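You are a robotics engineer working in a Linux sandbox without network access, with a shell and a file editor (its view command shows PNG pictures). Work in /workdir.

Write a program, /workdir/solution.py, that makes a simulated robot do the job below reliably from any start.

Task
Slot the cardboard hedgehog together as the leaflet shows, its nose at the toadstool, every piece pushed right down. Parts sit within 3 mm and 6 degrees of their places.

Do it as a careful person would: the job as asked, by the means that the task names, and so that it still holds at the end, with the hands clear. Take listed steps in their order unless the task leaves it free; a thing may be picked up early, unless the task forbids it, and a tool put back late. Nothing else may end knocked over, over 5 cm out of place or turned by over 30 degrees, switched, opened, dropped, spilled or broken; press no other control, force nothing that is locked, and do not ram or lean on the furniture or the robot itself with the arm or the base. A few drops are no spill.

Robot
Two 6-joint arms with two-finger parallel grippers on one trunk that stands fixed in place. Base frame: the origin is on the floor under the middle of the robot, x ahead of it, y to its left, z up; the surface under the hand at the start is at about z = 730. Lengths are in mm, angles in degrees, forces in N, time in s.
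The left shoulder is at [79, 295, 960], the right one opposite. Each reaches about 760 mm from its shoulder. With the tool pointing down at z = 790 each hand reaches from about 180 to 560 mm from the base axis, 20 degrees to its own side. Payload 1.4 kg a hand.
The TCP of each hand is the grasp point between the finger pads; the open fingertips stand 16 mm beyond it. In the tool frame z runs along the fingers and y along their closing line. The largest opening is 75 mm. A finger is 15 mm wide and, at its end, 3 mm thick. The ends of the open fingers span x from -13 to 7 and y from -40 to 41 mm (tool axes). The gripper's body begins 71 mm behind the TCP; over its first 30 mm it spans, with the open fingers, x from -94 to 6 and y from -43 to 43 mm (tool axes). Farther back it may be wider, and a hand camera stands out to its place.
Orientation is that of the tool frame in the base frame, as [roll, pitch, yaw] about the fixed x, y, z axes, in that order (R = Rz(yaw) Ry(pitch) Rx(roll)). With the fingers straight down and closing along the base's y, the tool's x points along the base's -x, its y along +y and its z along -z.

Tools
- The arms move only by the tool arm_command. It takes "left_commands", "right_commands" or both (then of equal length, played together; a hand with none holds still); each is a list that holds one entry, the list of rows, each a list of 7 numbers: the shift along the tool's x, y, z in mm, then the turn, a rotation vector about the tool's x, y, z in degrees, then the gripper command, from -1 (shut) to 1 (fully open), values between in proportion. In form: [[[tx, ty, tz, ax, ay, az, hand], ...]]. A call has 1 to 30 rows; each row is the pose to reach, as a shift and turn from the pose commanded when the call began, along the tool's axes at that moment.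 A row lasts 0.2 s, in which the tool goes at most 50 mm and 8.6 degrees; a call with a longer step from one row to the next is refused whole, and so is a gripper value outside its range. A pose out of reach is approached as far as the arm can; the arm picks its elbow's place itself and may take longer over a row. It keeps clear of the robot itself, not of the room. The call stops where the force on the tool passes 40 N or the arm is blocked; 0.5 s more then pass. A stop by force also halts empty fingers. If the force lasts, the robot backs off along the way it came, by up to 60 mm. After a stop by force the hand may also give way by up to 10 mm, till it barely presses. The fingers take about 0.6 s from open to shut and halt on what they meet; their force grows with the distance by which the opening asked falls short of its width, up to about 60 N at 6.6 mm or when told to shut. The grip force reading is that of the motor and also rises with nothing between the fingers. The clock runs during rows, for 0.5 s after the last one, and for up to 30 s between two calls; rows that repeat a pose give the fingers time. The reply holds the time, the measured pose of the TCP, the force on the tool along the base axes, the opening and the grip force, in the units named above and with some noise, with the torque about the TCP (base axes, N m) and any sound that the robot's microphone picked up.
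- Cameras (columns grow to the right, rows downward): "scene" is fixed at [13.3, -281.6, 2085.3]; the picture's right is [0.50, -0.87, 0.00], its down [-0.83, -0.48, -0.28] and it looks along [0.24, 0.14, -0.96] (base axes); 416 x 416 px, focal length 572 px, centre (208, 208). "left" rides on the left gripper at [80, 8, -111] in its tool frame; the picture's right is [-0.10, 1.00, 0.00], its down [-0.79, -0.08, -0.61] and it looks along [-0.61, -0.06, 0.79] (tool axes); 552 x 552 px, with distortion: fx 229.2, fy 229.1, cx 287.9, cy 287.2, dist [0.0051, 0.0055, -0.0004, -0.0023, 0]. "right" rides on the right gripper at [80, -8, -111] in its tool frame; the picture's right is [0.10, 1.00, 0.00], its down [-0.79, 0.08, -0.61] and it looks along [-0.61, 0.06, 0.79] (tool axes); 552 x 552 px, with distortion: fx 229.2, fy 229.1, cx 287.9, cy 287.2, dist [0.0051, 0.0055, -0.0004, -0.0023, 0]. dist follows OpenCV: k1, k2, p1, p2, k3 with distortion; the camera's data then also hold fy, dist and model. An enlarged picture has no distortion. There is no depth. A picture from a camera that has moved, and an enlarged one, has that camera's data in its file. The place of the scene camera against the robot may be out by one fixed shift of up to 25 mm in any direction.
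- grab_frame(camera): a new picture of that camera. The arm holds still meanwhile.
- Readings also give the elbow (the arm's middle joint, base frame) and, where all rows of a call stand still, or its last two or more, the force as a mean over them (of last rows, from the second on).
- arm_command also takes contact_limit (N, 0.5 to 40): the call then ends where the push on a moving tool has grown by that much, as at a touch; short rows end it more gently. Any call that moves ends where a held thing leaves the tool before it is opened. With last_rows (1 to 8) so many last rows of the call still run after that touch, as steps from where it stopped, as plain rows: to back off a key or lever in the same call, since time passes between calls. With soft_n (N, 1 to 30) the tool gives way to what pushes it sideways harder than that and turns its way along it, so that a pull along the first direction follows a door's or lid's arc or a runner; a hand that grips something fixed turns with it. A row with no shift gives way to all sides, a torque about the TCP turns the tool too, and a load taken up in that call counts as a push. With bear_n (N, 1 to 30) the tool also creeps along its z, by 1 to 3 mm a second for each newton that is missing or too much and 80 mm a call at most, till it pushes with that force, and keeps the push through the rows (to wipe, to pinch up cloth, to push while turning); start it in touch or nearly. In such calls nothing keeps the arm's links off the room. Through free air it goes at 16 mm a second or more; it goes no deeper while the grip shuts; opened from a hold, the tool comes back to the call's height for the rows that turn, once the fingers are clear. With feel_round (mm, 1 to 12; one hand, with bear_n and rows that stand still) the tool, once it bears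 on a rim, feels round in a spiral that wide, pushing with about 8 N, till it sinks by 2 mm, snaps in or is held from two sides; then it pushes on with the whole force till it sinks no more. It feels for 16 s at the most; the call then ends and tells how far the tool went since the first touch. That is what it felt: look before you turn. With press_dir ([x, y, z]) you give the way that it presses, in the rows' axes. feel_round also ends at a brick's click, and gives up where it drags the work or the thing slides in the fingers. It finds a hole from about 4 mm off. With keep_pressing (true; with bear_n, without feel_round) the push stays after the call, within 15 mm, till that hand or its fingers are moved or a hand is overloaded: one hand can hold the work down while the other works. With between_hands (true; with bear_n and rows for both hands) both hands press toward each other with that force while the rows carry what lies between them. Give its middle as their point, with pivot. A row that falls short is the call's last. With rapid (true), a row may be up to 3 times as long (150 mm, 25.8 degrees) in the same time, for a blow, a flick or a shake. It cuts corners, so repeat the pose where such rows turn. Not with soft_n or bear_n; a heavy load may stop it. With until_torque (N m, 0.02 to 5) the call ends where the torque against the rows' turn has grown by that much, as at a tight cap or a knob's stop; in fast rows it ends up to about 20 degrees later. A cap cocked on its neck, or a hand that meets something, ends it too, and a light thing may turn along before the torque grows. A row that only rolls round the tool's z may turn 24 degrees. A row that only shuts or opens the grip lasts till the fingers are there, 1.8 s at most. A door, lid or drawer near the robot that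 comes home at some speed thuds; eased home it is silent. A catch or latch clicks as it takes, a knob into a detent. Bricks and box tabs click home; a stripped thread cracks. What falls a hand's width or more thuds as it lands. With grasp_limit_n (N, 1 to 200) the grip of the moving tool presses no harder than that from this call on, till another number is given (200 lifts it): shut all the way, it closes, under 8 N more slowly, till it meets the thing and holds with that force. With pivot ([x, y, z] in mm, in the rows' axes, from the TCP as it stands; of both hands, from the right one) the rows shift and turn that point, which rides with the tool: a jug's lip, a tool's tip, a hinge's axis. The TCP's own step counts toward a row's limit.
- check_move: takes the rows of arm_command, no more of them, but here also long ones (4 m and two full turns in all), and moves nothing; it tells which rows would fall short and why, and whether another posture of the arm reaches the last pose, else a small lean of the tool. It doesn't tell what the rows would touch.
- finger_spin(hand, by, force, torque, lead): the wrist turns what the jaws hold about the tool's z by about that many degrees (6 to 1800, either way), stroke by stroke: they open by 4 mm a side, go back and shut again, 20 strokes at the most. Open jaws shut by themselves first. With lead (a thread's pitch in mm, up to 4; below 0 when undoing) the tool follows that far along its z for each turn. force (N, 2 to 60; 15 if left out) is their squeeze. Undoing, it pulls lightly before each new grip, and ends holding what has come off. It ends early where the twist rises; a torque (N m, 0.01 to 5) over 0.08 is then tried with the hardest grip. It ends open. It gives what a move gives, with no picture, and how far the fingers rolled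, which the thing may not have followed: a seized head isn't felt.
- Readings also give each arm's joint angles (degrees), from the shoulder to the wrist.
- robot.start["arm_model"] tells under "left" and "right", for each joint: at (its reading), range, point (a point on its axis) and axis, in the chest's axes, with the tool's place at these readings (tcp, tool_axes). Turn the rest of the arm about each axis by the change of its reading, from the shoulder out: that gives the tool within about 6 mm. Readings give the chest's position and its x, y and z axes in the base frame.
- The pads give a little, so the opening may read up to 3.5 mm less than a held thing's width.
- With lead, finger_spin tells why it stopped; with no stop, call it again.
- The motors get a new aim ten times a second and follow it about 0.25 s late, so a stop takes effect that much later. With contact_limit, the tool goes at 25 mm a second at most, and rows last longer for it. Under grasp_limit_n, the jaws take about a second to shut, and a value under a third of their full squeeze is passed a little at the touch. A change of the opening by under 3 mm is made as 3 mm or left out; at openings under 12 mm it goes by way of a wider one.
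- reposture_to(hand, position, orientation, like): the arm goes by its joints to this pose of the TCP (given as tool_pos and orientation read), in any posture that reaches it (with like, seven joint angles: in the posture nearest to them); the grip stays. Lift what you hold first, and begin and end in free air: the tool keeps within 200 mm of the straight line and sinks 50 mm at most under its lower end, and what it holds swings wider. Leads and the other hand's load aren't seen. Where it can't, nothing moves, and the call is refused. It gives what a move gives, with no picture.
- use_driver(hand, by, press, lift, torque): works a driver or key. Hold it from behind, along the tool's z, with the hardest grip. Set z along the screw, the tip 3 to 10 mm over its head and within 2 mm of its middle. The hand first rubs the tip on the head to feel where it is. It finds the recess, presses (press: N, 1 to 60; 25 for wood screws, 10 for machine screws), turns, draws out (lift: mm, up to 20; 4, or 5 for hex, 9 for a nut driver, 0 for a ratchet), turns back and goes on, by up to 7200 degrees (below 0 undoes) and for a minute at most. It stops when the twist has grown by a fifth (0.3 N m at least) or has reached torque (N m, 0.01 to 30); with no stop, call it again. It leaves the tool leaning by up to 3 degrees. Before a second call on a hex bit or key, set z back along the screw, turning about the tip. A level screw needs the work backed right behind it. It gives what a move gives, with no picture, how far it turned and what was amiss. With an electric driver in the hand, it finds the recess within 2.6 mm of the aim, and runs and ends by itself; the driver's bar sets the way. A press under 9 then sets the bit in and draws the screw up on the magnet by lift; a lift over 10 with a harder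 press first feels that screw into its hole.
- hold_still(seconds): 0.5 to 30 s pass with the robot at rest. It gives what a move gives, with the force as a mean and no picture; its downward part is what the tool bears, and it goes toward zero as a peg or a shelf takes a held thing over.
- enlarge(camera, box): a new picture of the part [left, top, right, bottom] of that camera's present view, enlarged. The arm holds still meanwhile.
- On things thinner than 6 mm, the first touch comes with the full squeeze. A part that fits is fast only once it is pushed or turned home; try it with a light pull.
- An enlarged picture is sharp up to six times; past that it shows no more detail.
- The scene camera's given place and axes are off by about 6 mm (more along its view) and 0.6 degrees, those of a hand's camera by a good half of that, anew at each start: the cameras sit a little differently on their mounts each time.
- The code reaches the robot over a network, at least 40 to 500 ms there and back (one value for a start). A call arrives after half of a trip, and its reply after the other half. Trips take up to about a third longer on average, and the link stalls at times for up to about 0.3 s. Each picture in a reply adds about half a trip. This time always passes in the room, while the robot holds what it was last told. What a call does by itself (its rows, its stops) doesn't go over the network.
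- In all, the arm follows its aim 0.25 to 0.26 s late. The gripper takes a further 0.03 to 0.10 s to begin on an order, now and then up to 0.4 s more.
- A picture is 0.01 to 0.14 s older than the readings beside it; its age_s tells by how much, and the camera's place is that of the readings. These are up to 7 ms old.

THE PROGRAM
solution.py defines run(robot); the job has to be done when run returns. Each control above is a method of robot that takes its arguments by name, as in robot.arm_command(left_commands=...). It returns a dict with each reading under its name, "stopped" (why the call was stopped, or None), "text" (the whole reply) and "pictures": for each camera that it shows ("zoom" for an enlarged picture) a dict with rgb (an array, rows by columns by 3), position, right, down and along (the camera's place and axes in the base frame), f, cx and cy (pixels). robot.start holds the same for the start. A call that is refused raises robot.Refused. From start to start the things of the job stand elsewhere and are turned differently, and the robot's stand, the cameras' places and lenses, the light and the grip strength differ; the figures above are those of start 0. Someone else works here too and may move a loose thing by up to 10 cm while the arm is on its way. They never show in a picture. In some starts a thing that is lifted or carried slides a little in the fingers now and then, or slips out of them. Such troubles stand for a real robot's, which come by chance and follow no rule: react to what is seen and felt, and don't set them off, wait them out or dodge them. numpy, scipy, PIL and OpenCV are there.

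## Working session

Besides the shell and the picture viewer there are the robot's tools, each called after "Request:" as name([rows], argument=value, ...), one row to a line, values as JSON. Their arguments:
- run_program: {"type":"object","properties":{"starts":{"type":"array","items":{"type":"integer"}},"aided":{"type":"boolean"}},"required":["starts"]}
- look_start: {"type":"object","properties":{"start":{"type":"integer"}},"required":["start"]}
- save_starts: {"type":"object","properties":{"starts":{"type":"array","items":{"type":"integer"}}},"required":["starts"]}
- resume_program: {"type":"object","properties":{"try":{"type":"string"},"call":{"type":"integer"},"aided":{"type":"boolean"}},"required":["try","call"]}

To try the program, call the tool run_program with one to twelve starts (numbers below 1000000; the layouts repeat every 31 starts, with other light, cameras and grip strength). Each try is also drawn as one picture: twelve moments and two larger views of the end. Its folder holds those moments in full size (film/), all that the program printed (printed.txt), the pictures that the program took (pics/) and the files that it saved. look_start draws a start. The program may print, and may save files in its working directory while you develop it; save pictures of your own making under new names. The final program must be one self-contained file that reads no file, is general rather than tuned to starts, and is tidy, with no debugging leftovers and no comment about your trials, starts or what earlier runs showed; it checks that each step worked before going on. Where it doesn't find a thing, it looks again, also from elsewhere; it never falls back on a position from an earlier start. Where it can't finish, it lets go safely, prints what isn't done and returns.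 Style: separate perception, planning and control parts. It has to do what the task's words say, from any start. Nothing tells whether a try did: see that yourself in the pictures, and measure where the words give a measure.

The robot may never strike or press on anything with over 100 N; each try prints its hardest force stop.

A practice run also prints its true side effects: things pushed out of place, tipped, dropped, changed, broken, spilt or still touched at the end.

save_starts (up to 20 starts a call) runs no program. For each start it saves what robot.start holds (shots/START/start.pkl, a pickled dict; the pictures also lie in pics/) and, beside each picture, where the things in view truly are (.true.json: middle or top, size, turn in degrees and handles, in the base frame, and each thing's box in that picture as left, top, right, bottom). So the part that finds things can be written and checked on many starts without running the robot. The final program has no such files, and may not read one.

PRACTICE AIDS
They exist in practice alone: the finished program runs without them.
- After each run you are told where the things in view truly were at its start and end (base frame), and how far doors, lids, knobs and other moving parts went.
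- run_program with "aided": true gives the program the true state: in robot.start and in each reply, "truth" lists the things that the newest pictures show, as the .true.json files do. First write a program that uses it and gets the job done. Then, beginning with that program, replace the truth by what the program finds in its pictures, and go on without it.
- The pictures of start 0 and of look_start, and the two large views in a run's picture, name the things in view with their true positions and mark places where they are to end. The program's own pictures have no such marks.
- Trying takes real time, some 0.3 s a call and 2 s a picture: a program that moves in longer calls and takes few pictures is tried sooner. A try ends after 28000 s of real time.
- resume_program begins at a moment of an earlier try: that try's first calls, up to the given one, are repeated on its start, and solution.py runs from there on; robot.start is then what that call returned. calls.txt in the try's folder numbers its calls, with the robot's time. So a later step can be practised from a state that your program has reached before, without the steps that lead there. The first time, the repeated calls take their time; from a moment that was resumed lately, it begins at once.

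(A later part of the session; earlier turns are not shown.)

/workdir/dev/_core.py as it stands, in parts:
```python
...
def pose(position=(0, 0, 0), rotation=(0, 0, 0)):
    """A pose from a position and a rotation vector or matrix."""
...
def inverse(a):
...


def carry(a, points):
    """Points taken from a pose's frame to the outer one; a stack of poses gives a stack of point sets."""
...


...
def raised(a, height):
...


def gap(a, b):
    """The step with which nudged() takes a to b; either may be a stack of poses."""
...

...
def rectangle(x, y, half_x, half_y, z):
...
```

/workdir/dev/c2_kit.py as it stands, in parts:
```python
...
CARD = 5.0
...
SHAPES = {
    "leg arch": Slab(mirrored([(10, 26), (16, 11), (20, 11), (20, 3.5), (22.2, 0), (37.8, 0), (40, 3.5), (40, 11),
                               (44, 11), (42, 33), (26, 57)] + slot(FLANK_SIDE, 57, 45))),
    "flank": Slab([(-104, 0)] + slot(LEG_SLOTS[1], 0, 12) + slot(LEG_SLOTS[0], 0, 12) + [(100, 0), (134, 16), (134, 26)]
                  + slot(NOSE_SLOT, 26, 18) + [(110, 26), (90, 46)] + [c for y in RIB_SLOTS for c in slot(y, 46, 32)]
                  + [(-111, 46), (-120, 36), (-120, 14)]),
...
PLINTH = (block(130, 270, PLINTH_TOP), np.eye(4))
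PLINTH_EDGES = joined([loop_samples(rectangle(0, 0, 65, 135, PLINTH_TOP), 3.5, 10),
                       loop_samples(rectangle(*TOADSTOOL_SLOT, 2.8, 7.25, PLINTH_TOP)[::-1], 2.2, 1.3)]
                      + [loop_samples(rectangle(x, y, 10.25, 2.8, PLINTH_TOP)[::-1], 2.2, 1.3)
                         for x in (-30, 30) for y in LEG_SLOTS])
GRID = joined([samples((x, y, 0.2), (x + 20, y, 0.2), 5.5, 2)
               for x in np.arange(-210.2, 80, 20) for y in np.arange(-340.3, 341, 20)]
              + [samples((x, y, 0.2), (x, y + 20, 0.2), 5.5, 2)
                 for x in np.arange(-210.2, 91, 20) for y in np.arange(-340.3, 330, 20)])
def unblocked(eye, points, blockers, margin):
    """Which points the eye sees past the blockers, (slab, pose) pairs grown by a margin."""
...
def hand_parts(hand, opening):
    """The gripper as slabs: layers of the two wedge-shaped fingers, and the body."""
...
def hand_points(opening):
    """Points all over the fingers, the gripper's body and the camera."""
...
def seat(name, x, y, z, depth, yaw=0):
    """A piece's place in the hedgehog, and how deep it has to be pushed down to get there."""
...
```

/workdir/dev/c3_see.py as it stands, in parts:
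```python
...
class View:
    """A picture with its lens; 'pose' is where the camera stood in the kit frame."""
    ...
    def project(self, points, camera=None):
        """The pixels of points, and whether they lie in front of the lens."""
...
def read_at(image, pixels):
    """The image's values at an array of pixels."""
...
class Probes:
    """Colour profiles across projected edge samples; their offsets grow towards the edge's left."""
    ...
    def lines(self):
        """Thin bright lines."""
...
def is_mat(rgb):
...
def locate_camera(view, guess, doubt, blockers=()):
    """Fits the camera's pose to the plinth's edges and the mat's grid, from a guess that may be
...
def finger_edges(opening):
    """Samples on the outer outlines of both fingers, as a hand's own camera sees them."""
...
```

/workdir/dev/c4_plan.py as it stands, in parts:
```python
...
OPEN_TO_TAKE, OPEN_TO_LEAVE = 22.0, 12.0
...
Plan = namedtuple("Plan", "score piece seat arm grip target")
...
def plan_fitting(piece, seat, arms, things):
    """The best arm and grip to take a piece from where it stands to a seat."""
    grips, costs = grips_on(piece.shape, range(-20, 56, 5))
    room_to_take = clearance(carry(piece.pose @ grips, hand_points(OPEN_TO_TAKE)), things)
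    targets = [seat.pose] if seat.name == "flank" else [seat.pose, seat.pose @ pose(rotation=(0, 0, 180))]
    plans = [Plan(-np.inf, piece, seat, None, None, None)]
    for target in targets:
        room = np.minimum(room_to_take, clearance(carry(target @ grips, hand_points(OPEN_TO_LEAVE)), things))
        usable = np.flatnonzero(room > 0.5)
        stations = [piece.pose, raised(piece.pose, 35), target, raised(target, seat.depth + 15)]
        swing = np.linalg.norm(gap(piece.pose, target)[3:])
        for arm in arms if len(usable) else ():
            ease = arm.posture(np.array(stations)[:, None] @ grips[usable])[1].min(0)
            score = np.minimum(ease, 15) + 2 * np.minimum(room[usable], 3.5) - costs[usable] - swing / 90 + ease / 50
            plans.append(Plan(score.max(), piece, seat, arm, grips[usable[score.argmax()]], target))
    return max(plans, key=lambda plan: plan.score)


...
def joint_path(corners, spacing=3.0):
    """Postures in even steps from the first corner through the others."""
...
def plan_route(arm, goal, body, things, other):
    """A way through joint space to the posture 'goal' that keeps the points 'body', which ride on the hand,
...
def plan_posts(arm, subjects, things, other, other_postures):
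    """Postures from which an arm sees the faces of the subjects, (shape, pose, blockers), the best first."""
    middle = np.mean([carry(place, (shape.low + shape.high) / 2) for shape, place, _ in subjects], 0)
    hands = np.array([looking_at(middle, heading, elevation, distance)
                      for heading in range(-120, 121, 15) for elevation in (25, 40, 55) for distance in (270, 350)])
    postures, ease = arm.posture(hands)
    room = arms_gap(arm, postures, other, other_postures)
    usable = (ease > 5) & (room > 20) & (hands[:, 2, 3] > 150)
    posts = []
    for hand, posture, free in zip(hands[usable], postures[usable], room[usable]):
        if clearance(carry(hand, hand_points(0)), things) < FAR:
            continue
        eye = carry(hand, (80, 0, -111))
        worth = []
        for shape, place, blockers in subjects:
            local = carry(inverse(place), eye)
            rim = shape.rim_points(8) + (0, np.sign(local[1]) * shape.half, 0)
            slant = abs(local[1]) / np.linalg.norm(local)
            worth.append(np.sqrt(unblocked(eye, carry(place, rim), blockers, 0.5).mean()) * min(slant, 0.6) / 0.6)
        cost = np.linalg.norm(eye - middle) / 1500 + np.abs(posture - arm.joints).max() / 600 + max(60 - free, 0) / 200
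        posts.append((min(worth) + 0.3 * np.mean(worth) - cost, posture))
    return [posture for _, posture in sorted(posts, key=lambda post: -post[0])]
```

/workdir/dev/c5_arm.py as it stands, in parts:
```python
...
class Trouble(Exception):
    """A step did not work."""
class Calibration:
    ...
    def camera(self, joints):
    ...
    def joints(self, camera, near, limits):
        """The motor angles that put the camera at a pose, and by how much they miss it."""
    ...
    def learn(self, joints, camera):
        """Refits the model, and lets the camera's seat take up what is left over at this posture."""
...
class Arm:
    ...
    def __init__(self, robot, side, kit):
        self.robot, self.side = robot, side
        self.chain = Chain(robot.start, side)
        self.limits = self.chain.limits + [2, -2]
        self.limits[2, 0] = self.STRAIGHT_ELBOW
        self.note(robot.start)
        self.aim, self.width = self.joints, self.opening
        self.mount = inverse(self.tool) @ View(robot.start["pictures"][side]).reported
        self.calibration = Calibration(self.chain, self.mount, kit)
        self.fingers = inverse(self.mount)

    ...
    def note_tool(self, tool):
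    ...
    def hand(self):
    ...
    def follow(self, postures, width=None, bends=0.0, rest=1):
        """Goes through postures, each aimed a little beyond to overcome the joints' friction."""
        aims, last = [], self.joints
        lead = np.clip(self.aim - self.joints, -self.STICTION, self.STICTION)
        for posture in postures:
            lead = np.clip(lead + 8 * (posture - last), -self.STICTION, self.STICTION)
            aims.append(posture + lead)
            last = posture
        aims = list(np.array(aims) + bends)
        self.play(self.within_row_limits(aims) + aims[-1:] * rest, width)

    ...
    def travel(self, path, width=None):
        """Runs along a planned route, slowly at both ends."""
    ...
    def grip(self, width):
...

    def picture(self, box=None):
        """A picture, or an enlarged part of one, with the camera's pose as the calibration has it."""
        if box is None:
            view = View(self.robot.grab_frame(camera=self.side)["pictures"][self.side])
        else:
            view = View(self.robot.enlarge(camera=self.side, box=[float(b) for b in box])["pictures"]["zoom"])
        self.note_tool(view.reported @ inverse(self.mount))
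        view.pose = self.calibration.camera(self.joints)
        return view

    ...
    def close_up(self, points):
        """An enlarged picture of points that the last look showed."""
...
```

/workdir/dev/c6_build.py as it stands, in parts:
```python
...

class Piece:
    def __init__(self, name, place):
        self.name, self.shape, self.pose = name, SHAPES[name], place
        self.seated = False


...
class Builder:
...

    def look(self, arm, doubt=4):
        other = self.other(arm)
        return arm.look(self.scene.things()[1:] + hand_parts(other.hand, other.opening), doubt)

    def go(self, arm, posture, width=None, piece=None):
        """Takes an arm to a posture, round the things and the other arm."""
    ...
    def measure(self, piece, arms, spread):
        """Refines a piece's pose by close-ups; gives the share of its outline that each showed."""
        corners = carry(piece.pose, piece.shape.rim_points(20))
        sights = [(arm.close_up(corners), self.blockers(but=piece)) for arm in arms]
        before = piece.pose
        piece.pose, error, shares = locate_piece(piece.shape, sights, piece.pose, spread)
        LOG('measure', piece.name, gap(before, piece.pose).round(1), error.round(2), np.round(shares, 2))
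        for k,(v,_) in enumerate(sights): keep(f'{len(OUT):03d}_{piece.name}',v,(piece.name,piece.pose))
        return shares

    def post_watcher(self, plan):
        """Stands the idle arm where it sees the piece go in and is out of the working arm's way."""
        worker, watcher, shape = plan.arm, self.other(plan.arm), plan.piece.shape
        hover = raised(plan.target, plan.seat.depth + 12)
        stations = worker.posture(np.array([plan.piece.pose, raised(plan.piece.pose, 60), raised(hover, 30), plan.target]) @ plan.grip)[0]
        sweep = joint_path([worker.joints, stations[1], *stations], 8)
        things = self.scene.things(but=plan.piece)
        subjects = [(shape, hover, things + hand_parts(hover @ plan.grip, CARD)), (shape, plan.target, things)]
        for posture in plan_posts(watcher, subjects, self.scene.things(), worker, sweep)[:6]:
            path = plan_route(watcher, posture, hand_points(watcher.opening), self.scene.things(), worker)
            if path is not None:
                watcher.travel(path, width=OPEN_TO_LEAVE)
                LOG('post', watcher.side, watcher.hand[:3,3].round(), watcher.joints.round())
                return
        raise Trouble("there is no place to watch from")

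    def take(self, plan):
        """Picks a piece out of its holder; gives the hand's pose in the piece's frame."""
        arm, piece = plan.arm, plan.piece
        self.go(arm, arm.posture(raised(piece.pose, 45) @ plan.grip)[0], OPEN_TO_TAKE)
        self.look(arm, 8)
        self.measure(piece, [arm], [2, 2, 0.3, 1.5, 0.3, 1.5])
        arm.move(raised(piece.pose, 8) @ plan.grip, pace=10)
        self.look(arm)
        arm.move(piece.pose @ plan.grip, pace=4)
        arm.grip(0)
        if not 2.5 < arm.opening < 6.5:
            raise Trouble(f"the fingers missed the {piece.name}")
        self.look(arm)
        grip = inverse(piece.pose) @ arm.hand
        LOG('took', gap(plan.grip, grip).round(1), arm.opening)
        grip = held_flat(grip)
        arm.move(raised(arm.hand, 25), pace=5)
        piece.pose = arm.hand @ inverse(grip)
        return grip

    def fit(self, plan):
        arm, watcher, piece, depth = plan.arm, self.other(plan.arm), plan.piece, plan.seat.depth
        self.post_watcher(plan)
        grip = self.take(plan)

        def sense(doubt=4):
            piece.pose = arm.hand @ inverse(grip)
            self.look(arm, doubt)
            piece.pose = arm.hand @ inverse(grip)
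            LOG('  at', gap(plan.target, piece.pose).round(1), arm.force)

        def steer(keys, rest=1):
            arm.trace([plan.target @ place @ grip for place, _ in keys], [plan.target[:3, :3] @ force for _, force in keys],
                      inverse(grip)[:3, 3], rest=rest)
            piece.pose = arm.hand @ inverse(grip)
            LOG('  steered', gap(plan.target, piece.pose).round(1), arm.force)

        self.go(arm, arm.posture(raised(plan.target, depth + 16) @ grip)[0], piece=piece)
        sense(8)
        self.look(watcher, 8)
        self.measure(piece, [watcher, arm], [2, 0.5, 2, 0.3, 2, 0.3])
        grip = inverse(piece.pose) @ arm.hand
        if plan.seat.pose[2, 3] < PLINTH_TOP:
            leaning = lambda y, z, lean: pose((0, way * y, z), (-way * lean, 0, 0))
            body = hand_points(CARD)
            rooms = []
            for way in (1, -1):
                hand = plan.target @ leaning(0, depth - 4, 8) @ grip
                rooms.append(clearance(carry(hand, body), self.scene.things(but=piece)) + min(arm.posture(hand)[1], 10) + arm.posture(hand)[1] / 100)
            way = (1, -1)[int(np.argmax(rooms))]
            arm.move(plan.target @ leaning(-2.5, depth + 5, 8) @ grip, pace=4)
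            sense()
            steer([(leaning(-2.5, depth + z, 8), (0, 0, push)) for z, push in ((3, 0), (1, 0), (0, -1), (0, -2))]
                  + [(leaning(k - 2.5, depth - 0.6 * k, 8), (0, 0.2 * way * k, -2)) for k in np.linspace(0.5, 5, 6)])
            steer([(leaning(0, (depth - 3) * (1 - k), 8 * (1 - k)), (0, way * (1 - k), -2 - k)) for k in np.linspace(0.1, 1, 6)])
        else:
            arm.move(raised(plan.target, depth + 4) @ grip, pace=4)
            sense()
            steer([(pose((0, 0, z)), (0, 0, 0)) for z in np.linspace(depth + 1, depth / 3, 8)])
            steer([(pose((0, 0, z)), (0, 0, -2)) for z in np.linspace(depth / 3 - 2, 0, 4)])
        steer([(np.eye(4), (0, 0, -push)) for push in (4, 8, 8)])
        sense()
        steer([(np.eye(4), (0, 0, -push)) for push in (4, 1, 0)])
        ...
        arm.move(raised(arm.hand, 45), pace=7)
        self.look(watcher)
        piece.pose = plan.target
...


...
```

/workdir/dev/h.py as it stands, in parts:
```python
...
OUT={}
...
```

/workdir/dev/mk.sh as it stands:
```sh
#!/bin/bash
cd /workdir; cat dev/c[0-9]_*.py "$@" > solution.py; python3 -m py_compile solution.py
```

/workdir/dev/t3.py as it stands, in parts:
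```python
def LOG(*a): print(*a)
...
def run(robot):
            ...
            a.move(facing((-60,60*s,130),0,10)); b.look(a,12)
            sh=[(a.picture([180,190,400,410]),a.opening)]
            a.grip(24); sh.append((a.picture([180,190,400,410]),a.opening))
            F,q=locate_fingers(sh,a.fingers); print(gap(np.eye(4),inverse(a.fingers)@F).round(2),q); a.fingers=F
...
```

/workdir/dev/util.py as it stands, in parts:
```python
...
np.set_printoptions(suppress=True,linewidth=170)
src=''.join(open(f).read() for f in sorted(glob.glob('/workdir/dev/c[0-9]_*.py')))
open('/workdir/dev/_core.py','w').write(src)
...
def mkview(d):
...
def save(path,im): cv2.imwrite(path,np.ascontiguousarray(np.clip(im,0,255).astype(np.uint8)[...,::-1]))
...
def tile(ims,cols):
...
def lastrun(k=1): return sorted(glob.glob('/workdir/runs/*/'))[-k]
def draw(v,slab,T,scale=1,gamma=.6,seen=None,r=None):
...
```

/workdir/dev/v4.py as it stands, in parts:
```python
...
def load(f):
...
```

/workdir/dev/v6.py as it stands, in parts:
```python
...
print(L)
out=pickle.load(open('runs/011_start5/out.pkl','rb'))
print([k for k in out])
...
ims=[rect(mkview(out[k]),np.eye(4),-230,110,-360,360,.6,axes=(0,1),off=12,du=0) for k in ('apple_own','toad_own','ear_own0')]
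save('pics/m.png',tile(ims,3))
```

```bash
cd /workdir; cat runs/014_start5/printed.txt | head -90; cat > dev/show.py <<'E'
import sys; sys.path.insert(0,'/workdir/dev')
from util import *
run=sys.argv[1] if os.path.isdir(sys.argv[1]) else lastrun(); out=pickle.load(open(run+'/out.pkl','rb')); ks=list(out); print(ks)
sel=[ks[int(a)] for a in sys.argv[2:]]
ims=[]
for k in sel:
    v=mkview(out[k]); n,T=v.extra[:2]; im=draw(v,SHAPES[n],T); cv2.putText(im,k,(5,20),0,.6,(255,255,255)); ims.append(im)
save('pics/m.png',tile(ims,3))
E
python3 dev/show.py . 2>/dev/null; python3 dev/show.py last 8 9 10 11 12 13 14 15 1
```

```text
left look [5.5 1.2 1.7 0.5 2.3 0.2] [223.   423.     1.     0.74] [0.27 0.18 0.11 0.03 0.05 0.01]
left look [ 0.6  1.5 -0.7  0.4  0.3 -0.1] [260.   484.     0.98   0.77] [0.11 0.08 0.06 0.02 0.03 0.01]
[-0.66  2.93  1.21  0.02 -0.1   0.3 ] 0.9011627906976745
right look [ 2.6 -2.1 -1.6 -1.  -0.  -1.6] [250.   390.     1.     0.89] [0.23 0.17 0.1  0.03 0.04 0.01]
right look [-1.6  0.7  0.6 -0.   0.3  0.1] [248.   512.     1.     0.87] [0.11 0.08 0.06 0.02 0.03 0.01]
[ 2.78  4.41  0.11 -0.62 -0.03 -0.01] 0.8546511627906976
CK 0 call 17
===== leg arch left 22.3 [ 2.  0. 43.] [ 0.17  0.   -0.98]
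post right [ -91. -109.  191.] [ 11.  -6. 130.  15.  52. -36.]
left look [ 0.6 -2.8  2.1 -0.4 -0.3 -0.2] [ 63.   282.     1.     0.81] [0.19 0.13 0.12 0.03 0.05 0.02]
measure leg arch [-0.  -0.   0.1  0.1  0.2  0.1] [0.1  0.06 0.19 0.11 0.22 0.07] [0.54]
left look [ 0.7  0.2 -0.2 -0.1  0.1  0. ] [ 29.   248.     1.     0.78] [0.15 0.11 0.1  0.04 0.05 0.02]
left look [ 0.5  1.6 -0.2  0.1 -0.   0.2] [ 26.   243.     1.     0.77] [0.13 0.11 0.09 0.04 0.05 0.02]
took [ 0.7  0.2 -0.8 -0.2 -0.1  0. ] 3.9
left look [-1.2 -0.  -1.8  0.4  0.2 -0.1] [260.   330.     0.94   0.79] [0.08 0.08 0.05 0.02 0.02 0.01]
  at [-2.4 -1.  27.   0.3 -0.1 -0.1] [-2.0, 1.2, -0.9]
right look [2.  4.8 2.1 0.4 0.3 0.2] [214.  129.    1.    0.8] [0.17 0.14 0.17 0.03 0.03 0.03]
measure leg arch [ 0.1  0.1 -0.4  0.3 -0.2  0.2] [0.02 0.02 0.02 0.04 0.04 0.04] [0.88 0.77]
left look [ 0.1 -0.9  0.3  0.1 -0.  -0.1] [245.   293.     1.     0.78] [0.07 0.07 0.05 0.02 0.02 0.01]
  at [-0.8 -1.5 14.9 -7.6  0.3  0.1] [2.4, -1.2, 0.1]
  steered [-0.6  1.6  7.3 -8.6  0.  -0.1] [2.0, -2.4, 1.6]
  steered [-1.8 -1.  -0.6  0.1 -0.   0. ] [-0.9, 1.5, 2.7]
  steered [-0.8  0.7 -1.8 -0.   0.2 -0.1] [1.0, -2.0, 8.6]
left look [-0.1  0.4  1.2 -0.2 -0.2  0. ] [225.   234.     1.     0.74] [0.07 0.07 0.04 0.02 0.02 0.01]
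  at [-0.3  0.3  0.  -0.3 -0.1 -0. ] [1.0, -2.0, 8.6]
  steered [-0.6 -1.5  1.8  0.  -0.  -0. ] [-2.2, 0.7, 0.8]
right look [ 0.   0.1  0.2 -0.   0.  -0. ] [184.   136.     1.     0.78] [0.17 0.14 0.17 0.04 0.03 0.03]
measure leg arch [ 0.5 -0.1 -0.2 -0.2  0.1  0.1] [0.14 0.25 0.13 0.13 0.06 0.11] [0.86]
===== leg arch right 22.6 [ 2.  0. 43.] [ 0.17  0.   -0.98]
post left [-47. 106. 191.] [ 23.  12. 111.  15.  52. -37.]
right look [ 1.4  1.8 -0.   0.3 -0.1  0.3] [ 49.   367.     1.     0.89] [0.16 0.13 0.11 0.03 0.04 0.01]
measure leg arch [-0.  -0.2 -0.1  0.   0.2  0.1] [0.1  0.02 0.19 0.06 0.23 0.03] [0.71]
right look [ 0.1  0.2  0.2 -0.1  0.  -0. ] [ 27.   299.     1.     0.85] [0.13 0.11 0.1  0.03 0.05 0.02]
right look [-0.2 -1.6  0.1 -0.   0.  -0.3] [ 25.   306.     1.     0.83] [0.12 0.09 0.09 0.03 0.04 0.02]
took [-0.1 -0.7 -0.8 -0.   0.1  0.1] 3.9
right look [-0.8 -0.3  0.2 -0.3  0.2  0.1] [174.   378.     1.     0.85] [0.08 0.06 0.05 0.01 0.02 0.01]
  at [-1.5  1.3 26.5 -0.2  0.2 -0.1] [-0.1, 0.8, 1.5]
left look [-0.6 -0.1 -0.5  0.6 -0.3  0. ] [155.   128.     0.95   0.82] [0.21 0.15 0.17 0.04 0.04 0.03]
measure leg arch [ 0.   0.4  0.1  0.3 -0.   0.1] [0.02 0.03 0.02 0.05 0.04 0.05] [0.95 0.73]
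right look [-0.4  1.3 -0.2 -0.2  0.   0.2] [176.   326.     1.     0.85] [0.07 0.06 0.05 0.01 0.02 0.01]
  at [-0.2  3.3 14.   7.7  0.2  0. ] [1.8, -0.3, 0.1]
  steered [-0.3 -0.5  9.7  8.6 -0.1  0.3] [1.0, 0.2, 3.1]
  steered [-1.4  1.1  9.4  0.5 -0.  -0. ] [-1.6, -0.7, 6.2]
  steered [-2.   0.1 -2.  -0.2  0.4  0.3] [0.9, 0.2, 7.4]
right look [ 0.7 -1.   1.5  0.3 -0.2 -0.2] [125.   290.     0.62   0.82] [0.08 0.06 0.05 0.02 0.03 0.01]
  at [-0.9 -0.4 -0.1  0.1  0.2 -0. ] [0.9, 0.2, 7.4]
  steered [ 0.   0.4  1.2 -0.2  0.1  0.1] [-3.7, -1.1, 0.7]
left look [ 0.1  0.7  0.4 -0.   0.1  0.2] [113.   124.     1.     0.69] [0.21 0.19 0.22 0.05 0.04 0.03]
measure leg arch [-0.1  1.4  0.2  0.9  0.4  0. ] [0.06 0.23 0.1  0.21 0.06 0.15] [0.92]
CK 1 call 69
===== flank right 22.1 [-1.  0. 21.] [ 0.26  0.   -0.97]
post left [-116.  135.  226.] [ 33. -15. 132.   9.  81.  -7.]
right look [ 1.1  0.8 -0.7 -0.4 -0.3 -0.1] [131.   213.     0.94   0.66] [0.1  0.09 0.1  0.03 0.03 0.02]
measure flank [ 0.1 -0.1  0.5 -0.3 -0.1  0. ] [0.13 0.02 0.14 0.05 0.14 0.02] [0.52]
right look [-0.3  1.1  0.   0.  -0.   0.3] [ 78.   169.     0.99   0.57] [0.08 0.09 0.09 0.04 0.03 0.02]
right look [-0.3 -0.2 -0.1  0.  -0.  -0. ] [ 86.   178.     0.94   0.6 ] [0.08 0.07 0.08 0.03 0.03 0.02]
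took [-0.6 -0.2 -1.3 -0.2 -0.1  0.2] 4.1
right look [ 1.6  2.  -1.3  0.1  0.4  0.2] [157.   255.     1.     0.67] [0.14 0.1  0.09 0.03 0.03 0.01]
  at [ 0.4  2.3 36.1  0.2  0.4  0.2] [0.9, 0.7, 0.8]
left look [ 0.9  0.2 -2.4 -0.  -0.2  0. ] [175.    77.     0.99   0.26] [0.24 0.26 0.32 0.05 0.04 0.04]
measure flank [-0.1 -0.9 -0.3  0.2 -0.  -0.1] [0.03 0.02 0.02 0.03 0.01 0.01] [0.64 0.63]
right look [ 1.  -2.  -0.4 -0.   0.1 -0.2] [153.   243.     1.     0.68] [0.14 0.1  0.08 0.03 0.03 0.01]
  at [ 0.3 -1.2 25.9 -0.2  0.1 -0.5] [1.6, 0.8, -0.8]
  steered [-0.7  1.9  9.1  0.1 -0.   0.4] [1.2, -0.3, 1.1]
  steered [ 0.6 -1.8 -1.3 -0.3  0.  -0.3] [1.2, 0.8, 3.6]
  steered [-0.9 -0.8 -2.3 -0.2  0.1  0.2] [0.0, -1.3, 5.9]
right look [ 0.2 -0.4  1.4  0.2 -0.3 -0.1] [139.   232.     1.     0.66] [0.11 0.08 0.07 0.03 0.03 0.01]
  at [-0.1 -0.2 -0.5 -0.  -0.3 -0. ] [0.0, -1.3, 5.9]
  steered [ 1.3 -1.   0.7  0.1 -0.1 -0.1] [-0.8, -0.6, 0.3]
left look [-0.9 -0.3 -0.2  0.  -0.2  0. ] [133.    76.     1.     0.32] [0.38 0.26 0.29 0.05 0.06 0.05]
measure flank [ 0.2 -0.3 -0.4 -0.1 -0.2  0. ] [0.08 0.08 0.06 0.06 0.02 0.03] [0.59]
===== flank right 22.3 [-1.  0. 21.] [ 0.17  0.   -0.98]
post left [-101.  164.  227.] [ 20. -11. 127.  17.  59. -26.]
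right look [-2.2  0.4 -0.1 -0.3 -0.3 -0. ] [106.   275.     1.     0.69] [0.18 0.1  0.09 0.03 0.05 0.02]
measure flank [ 0.4 -0.3  0.5 -0.5 -0.7 -0. ] [0.09 0.04 0.15 0.13 0.2  0.02] [0.43]
right look [-0.2 -0.1 -0.3  0.2  0.1  0.2] [100.   224.     0.81   0.73] [0.13 0.08 0.07 0.03 0.04 0.02]
right look [-0.   0.  -0.3  0.  -0.  -0. ] [ 98.   250.     0.77   0.8 ] [0.12 0.07 0.06 0.03 0.04 0.02]
took [-0.2 -0.2 -1.1 -0.  -0.3  0.1] 4.2
right look [ 1.1  2.  -0.4 -0.1  0.2  0.1] [140.   326.     0.99   0.71] [0.13 0.11 0.08 0.03 0.03 0.01]
  at [ 1.4  1.3 40.3 -0.   0.1  0.2] [-1.7, -1.1, -0.4]
left look [-1.  -1.   1.5 -0.   0.  -0. ] [135.   70.    1.    0.3] [0.36 0.24 0.34 0.06 0.05 0.04]
measure flank [-0.3 -0.2 -0.5  0.7  0.1  0. ] [0.05 0.02 0.02 0.03 0.02 0.01] [0.54 0.64]
right look [ 0.7 -2.1  0.1  0.1  0.  -0.3] [141.   337.     0.98   0.72] [0.11 0.1  0.07 0.03 0.03 0.01]
  at [-0.  -1.3 27.3  0.   0.2 -0.1] [0.1, -0.7, 0.5]
  steered [-0.1  1.1  8.1 -0.1 -0.   0.1] [-0.1, -0.4, 0.1]
  steered [-0.1 -0.1 -0.5 -0.   0.3  0.1] [1.9, -0.5, 4.2]
  steered [-0.8 -0.2 -1.2 -0.1  0.1  0.2] [2.8, 0.8, 7.7]
right look [ 0.2  0.   1.  -0.  -0.1  0. ] [124.   275.     0.99   0.65] [0.11 0.08 0.06 0.03 0.03 0.01]
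  at [-0.3  0.7 -0.1 -0.1 -0.2  0.2] [2.8, 0.8, 7.7]
  steered [ 0.9 -1.4  0.9 -0.1  0.  -0.2] [-0.9, -1.3, -0.4]
['000_leg arch', '001_leg arch', '002_leg arch', '003_leg arch', '004_leg arch', '005_leg arch', '006_leg arch', '007_leg arch', '008_flank', '009_flank', '010_flank', '011_flank', '012_flank', '013_flank', '014_flank', '015_flank']
```

View /workdir/pics/m.png

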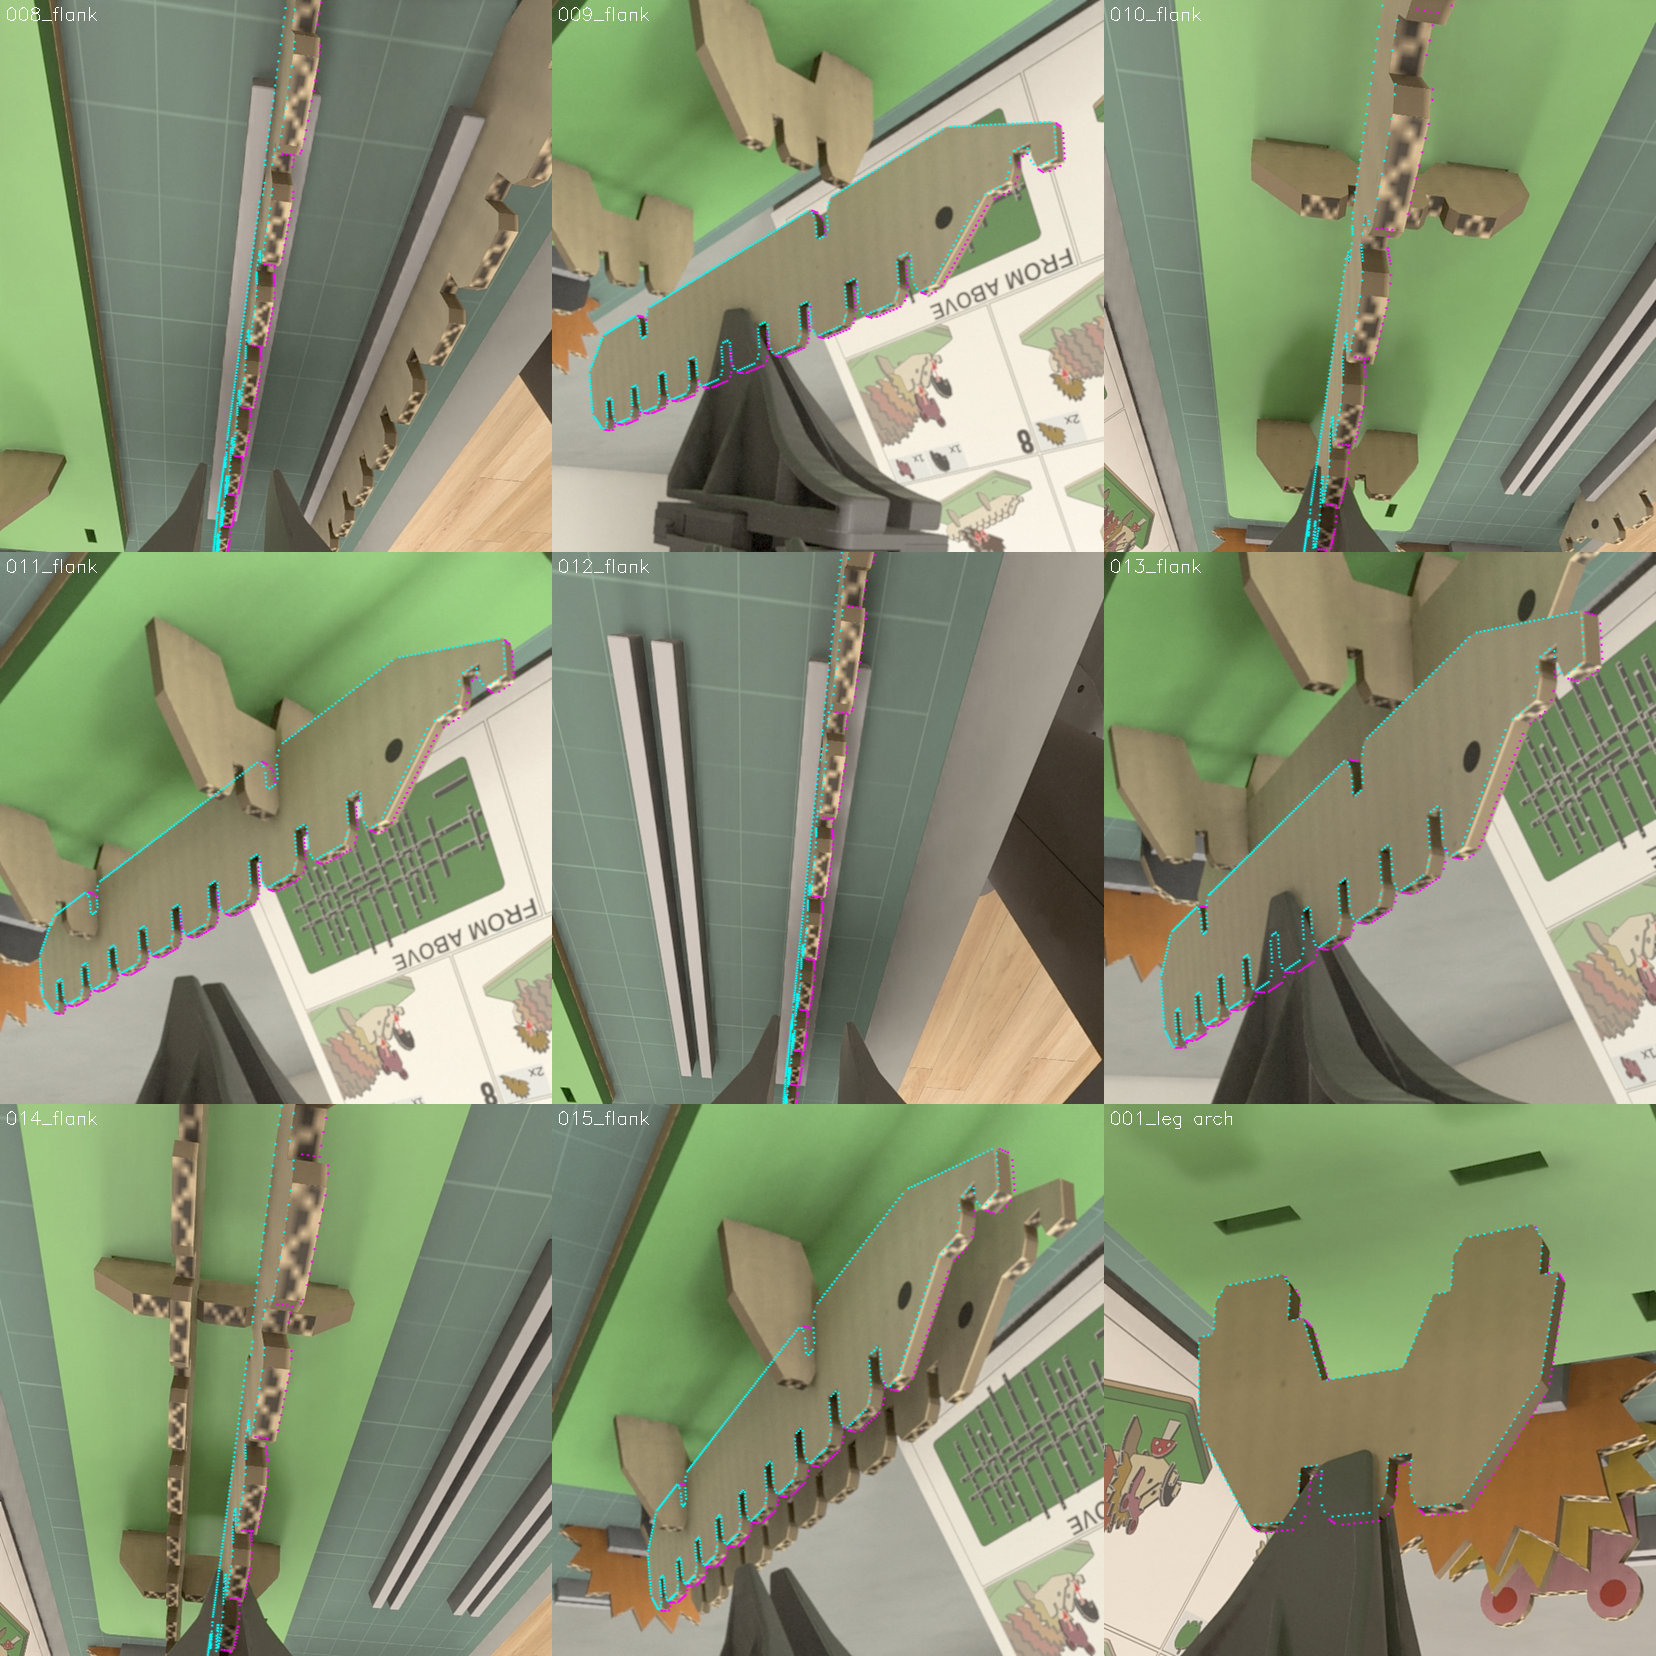

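```bash
cd /workdir; ls runs/014_start5/pics/*left.png | tail -5; cat > dev/v7.py <<'E'
import sys; sys.path.insert(0,'/workdir/dev')
from util import *
def load(f):
    d=json.load(open(f.replace('.png','.json'))); d['rgb']=cv2.imread(f)[...,::-1].copy(); return d
f=sorted(glob.glob('runs/014_start5/pics/*left.png'))[-1]
v=View(load(f)); g=inverse(pose((475,-50,750)))@v.reported
locate_camera(v,g,25); print(v.quality); locate_camera(v,v.pose,4); print(v.quality)
im=cv2.resize(v.rgb,None,fx=3,fy=3,interpolation=cv2.INTER_CUBIC).clip(0,255).astype(np.uint8)
m=unblocked(v.pose[:3,3],GRID[0],[PLINTH],2.5)&(np.linalg.norm(GRID[0]-v.pose[:3,3],axis=1)<340)
pr=Probes(v,GRID[0][m],GRID[1][m],2); fo,s=pr.lines(); good=(s>0.008)&is_mat(read_at(v.smooth,fo+2*pr.normal))&is_mat(read_at(v.smooth,fo-2*pr.normal))
for p,q,g_ in zip(pr.pixels,fo,good):
    P=lambda q:tuple((((q+.5)*3-.5)*16).round().astype(int))
    cv2.circle(im,P(p),16,(255,0,0),-1,cv2.LINE_AA,4)
    if g_: cv2.circle(im,P(q),16,(255,255,0),-1,cv2.LINE_AA,4)
for q in v.project(PLINTH_EDGES[0])[0]: cv2.circle(im,P(q),16,(0,0,255),-1,cv2.LINE_AA,4)
save('pics/m.png',im[:1100])
E
python3 dev/v7.py
```

```text
runs/014_start5/pics/084_left.png
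runs/014_start5/pics/101_left.png
runs/014_start5/pics/116_left.png
runs/014_start5/pics/132_left.png
runs/014_start5/pics/145_left.png
(144, 71, 0.9930555555555556, 0.2676056338028169)
(144, 75, 0.9930555555555556, 0.24)
```

View /workdir/pics/m.png

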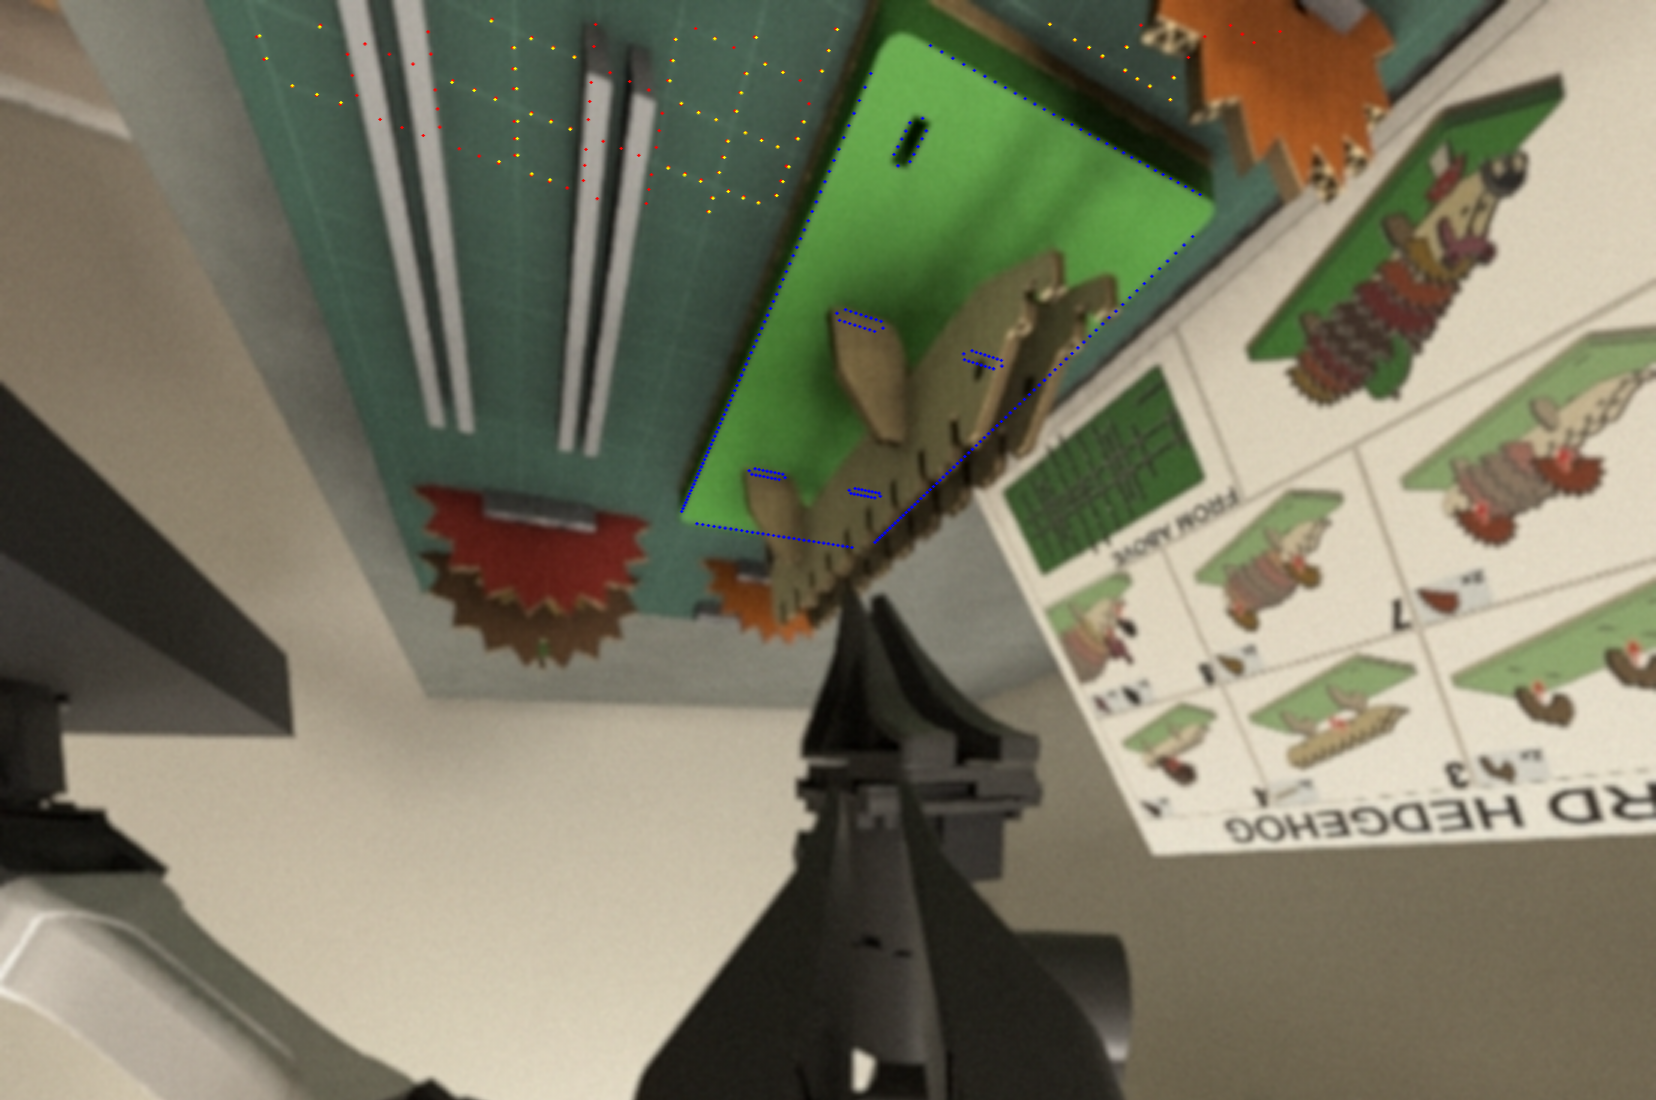

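```bash
cd /workdir; python3 - <<'E'
import re
def sub(f,a,b):
    s=open(f).read(); assert a in s,(f,a); open(f,'w').write(s.replace(a,b))
A='/workdir/dev/c5_arm.py';B='/workdir/dev/c6_build.py';P='/workdir/dev/c4_plan.py'
sub(A,'''        self.mount = inverse(self.tool) @ View(robot.start["pictures"][side]).reported
''','''        self.lens = View(robot.start["pictures"][side])
        self.mount = inverse(self.tool) @ self.lens.reported
        self.outward = 1 if side == "left" else -1
        self.parking = np.array([-5.0 * self.outward, 0, 105, 60, 90, 0])
        self.heading = np.zeros(6)
''')
s=open(A).read(); i=s.index('    def picture(self')
s=s[:i]+'''    def picture(self, focus=None):
        """A picture, enlarged on the points 'focus' if given, with the camera's pose as the calibration has it."""
        if focus is None:
            view = View(self.robot.grab_frame(camera=self.side)["pictures"][self.side])
        else:
            pixels, ahead = self.lens.project(focus, self.calibration.camera(self.joints))
            pixels = np.clip(pixels[ahead], 0, self.lens.size)
            half = np.clip(np.ptp(pixels, axis=0).max() / 2 + 12, 46, 170)
            middle = np.clip((pixels.min(0) + pixels.max(0)) / 2, half, self.lens.size - half)
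            view = View(self.robot.enlarge(camera=self.side, box=np.r_[middle - half, middle + half].tolist())["pictures"]["zoom"])
        self.note_tool(view.reported @ inverse(self.mount))
        view.pose = self.calibration.camera(self.joints)
        return view

    def look(self, blockers, doubt=4, focus=None):
        """Takes a picture and corrects the calibration by it."""
        view = self.picture(focus)
        guess = view.pose
        cov = locate_camera(view, guess, doubt, blockers + hand_parts(self.hand, self.opening))
        if cov is None:
            raise Trouble(f"the {self.side} camera can't make out the mat")
        self.calibration.learn(self.joints, view.pose)
        LOG(self.side, 'look', gap(guess, view.pose).round(1), np.round(view.quality,2), np.sqrt(np.diag(cov)).round(2))
        OUT.setdefault('looks',[]).append((self.side,self.joints,self.aim,self.heading,view.pose,self.force,view.quality))
        return view

'''
open(A,'w').write(s)
sub(A,'''            last = posture
        aims''','''            self.heading = np.clip(self.heading + posture - last, -1, 1)
            last = posture
        aims''')
sub(B,'''    def look(self, arm, doubt=4):
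        other = self.other(arm)
        return arm.look(self.scene.things()[1:] + hand_parts(other.hand, other.opening), doubt)''','''    def look(self, arm, doubt=4, focus=None):
        other = self.other(arm)
        return arm.look(self.scene.things()[1:] + hand_parts(other.hand, other.opening), doubt, focus)''')
sub(B,'arm.close_up(corners)','arm.picture(corners)')
sub(B,'self.look(watcher, 8)','self.look(watcher, 8, AROUND_PLINTH)')
sub(B,'self.look(watcher)','self.look(watcher, 4, AROUND_PLINTH)')
sub(B,'class Piece:','AROUND_PLINTH = rectangle(-15, 0, 85, 140, 10)\n\n\nclass Piece:')
s=open(B).read(); i=s.index('    def post_watcher'); j=s.index('    def take(')
s=s[:i]+'''    def post_watcher(self, plan, sweep):
        """Stands the idle arm where it sees the piece go in and keeps clear of the working arm's postures 'sweep'."""
        worker, watcher, shape = plan.arm, self.other(plan.arm), plan.piece.shape
        hover = raised(plan.target, plan.seat.depth + 16)
        things = self.scene.things(but=plan.piece)
        subjects = [(shape, hover, things + hand_parts(hover @ plan.grip, CARD)), (shape, plan.target, things)]
        for posture in plan_posts(watcher, subjects, self.scene.things(), worker, sweep)[:6]:
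            path = plan_route(watcher, posture, hand_points(watcher.opening), self.scene.things(), worker)
            if path is not None:
                watcher.travel(path, width=OPEN_TO_LEAVE)
                LOG('post', watcher.side, watcher.hand[:3,3].round(), watcher.hand[:3,2].round(2), watcher.joints.round())
                return True
        return False

'''+s[j:]
s=s.replace('''        self.post_watcher(plan)
''','''        stations = arm.posture(np.array([plan.piece.pose, raised(plan.piece.pose, 60), raised(plan.target, depth + 40), plan.target]) @ plan.grip)[0]
        posted = self.post_watcher(plan, joint_path([arm.joints, stations[1], *stations], 8))
        if not posted:
            self.go(watcher, watcher.parking)
''')
s=s.replace('''        sense(8)
''','''        if not posted and not self.post_watcher(plan, joint_path([arm.joints, stations[-1]], 8)):
            raise Trouble("there is no place to watch from")
        sense(8)
''')
s=s.replace("[(leaning(k - 2.5, depth - 0.6 * k, 8), (0, 0.2 * way * k, -2)) for k in np.linspace(0.5, 5, 6)]","[(leaning(5 * k - 2.5, depth - 3 * k, 8), (0, 3 * way * k, -2)) for k in np.linspace(0.1, 1, 8)]")
s=s.replace("(0, way * (1 - k), -2 - k)","(0, 2 * way * (1 - k), -2 - k)")
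open(B,'w').write(s)
sub(P,"elevation in (25, 40, 55)","elevation in (35, 45, 55)")
sub(P,"            plans.append(Plan(score.max()","            score -= max(0, -arm.outward * (arm.calibration.kit @ piece.pose)[1, 3]) / 40\n            plans.append(Plan(score.max()")
sub('/workdir/dev/t3.py','''            sh=[(a.picture([180,190,400,410]),a.opening)]
            a.grip(24); sh.append((a.picture([180,190,400,410]),a.opening))''','''            fo=carry(a.hand,finger_edges(75)[0]); sh=[(a.picture(fo),a.opening)]
            a.grip(24); sh.append((a.picture(fo),a.opening))''')
E
dev/mk.sh dev/h.py dev/t3.py
```

```text
(no output)
```

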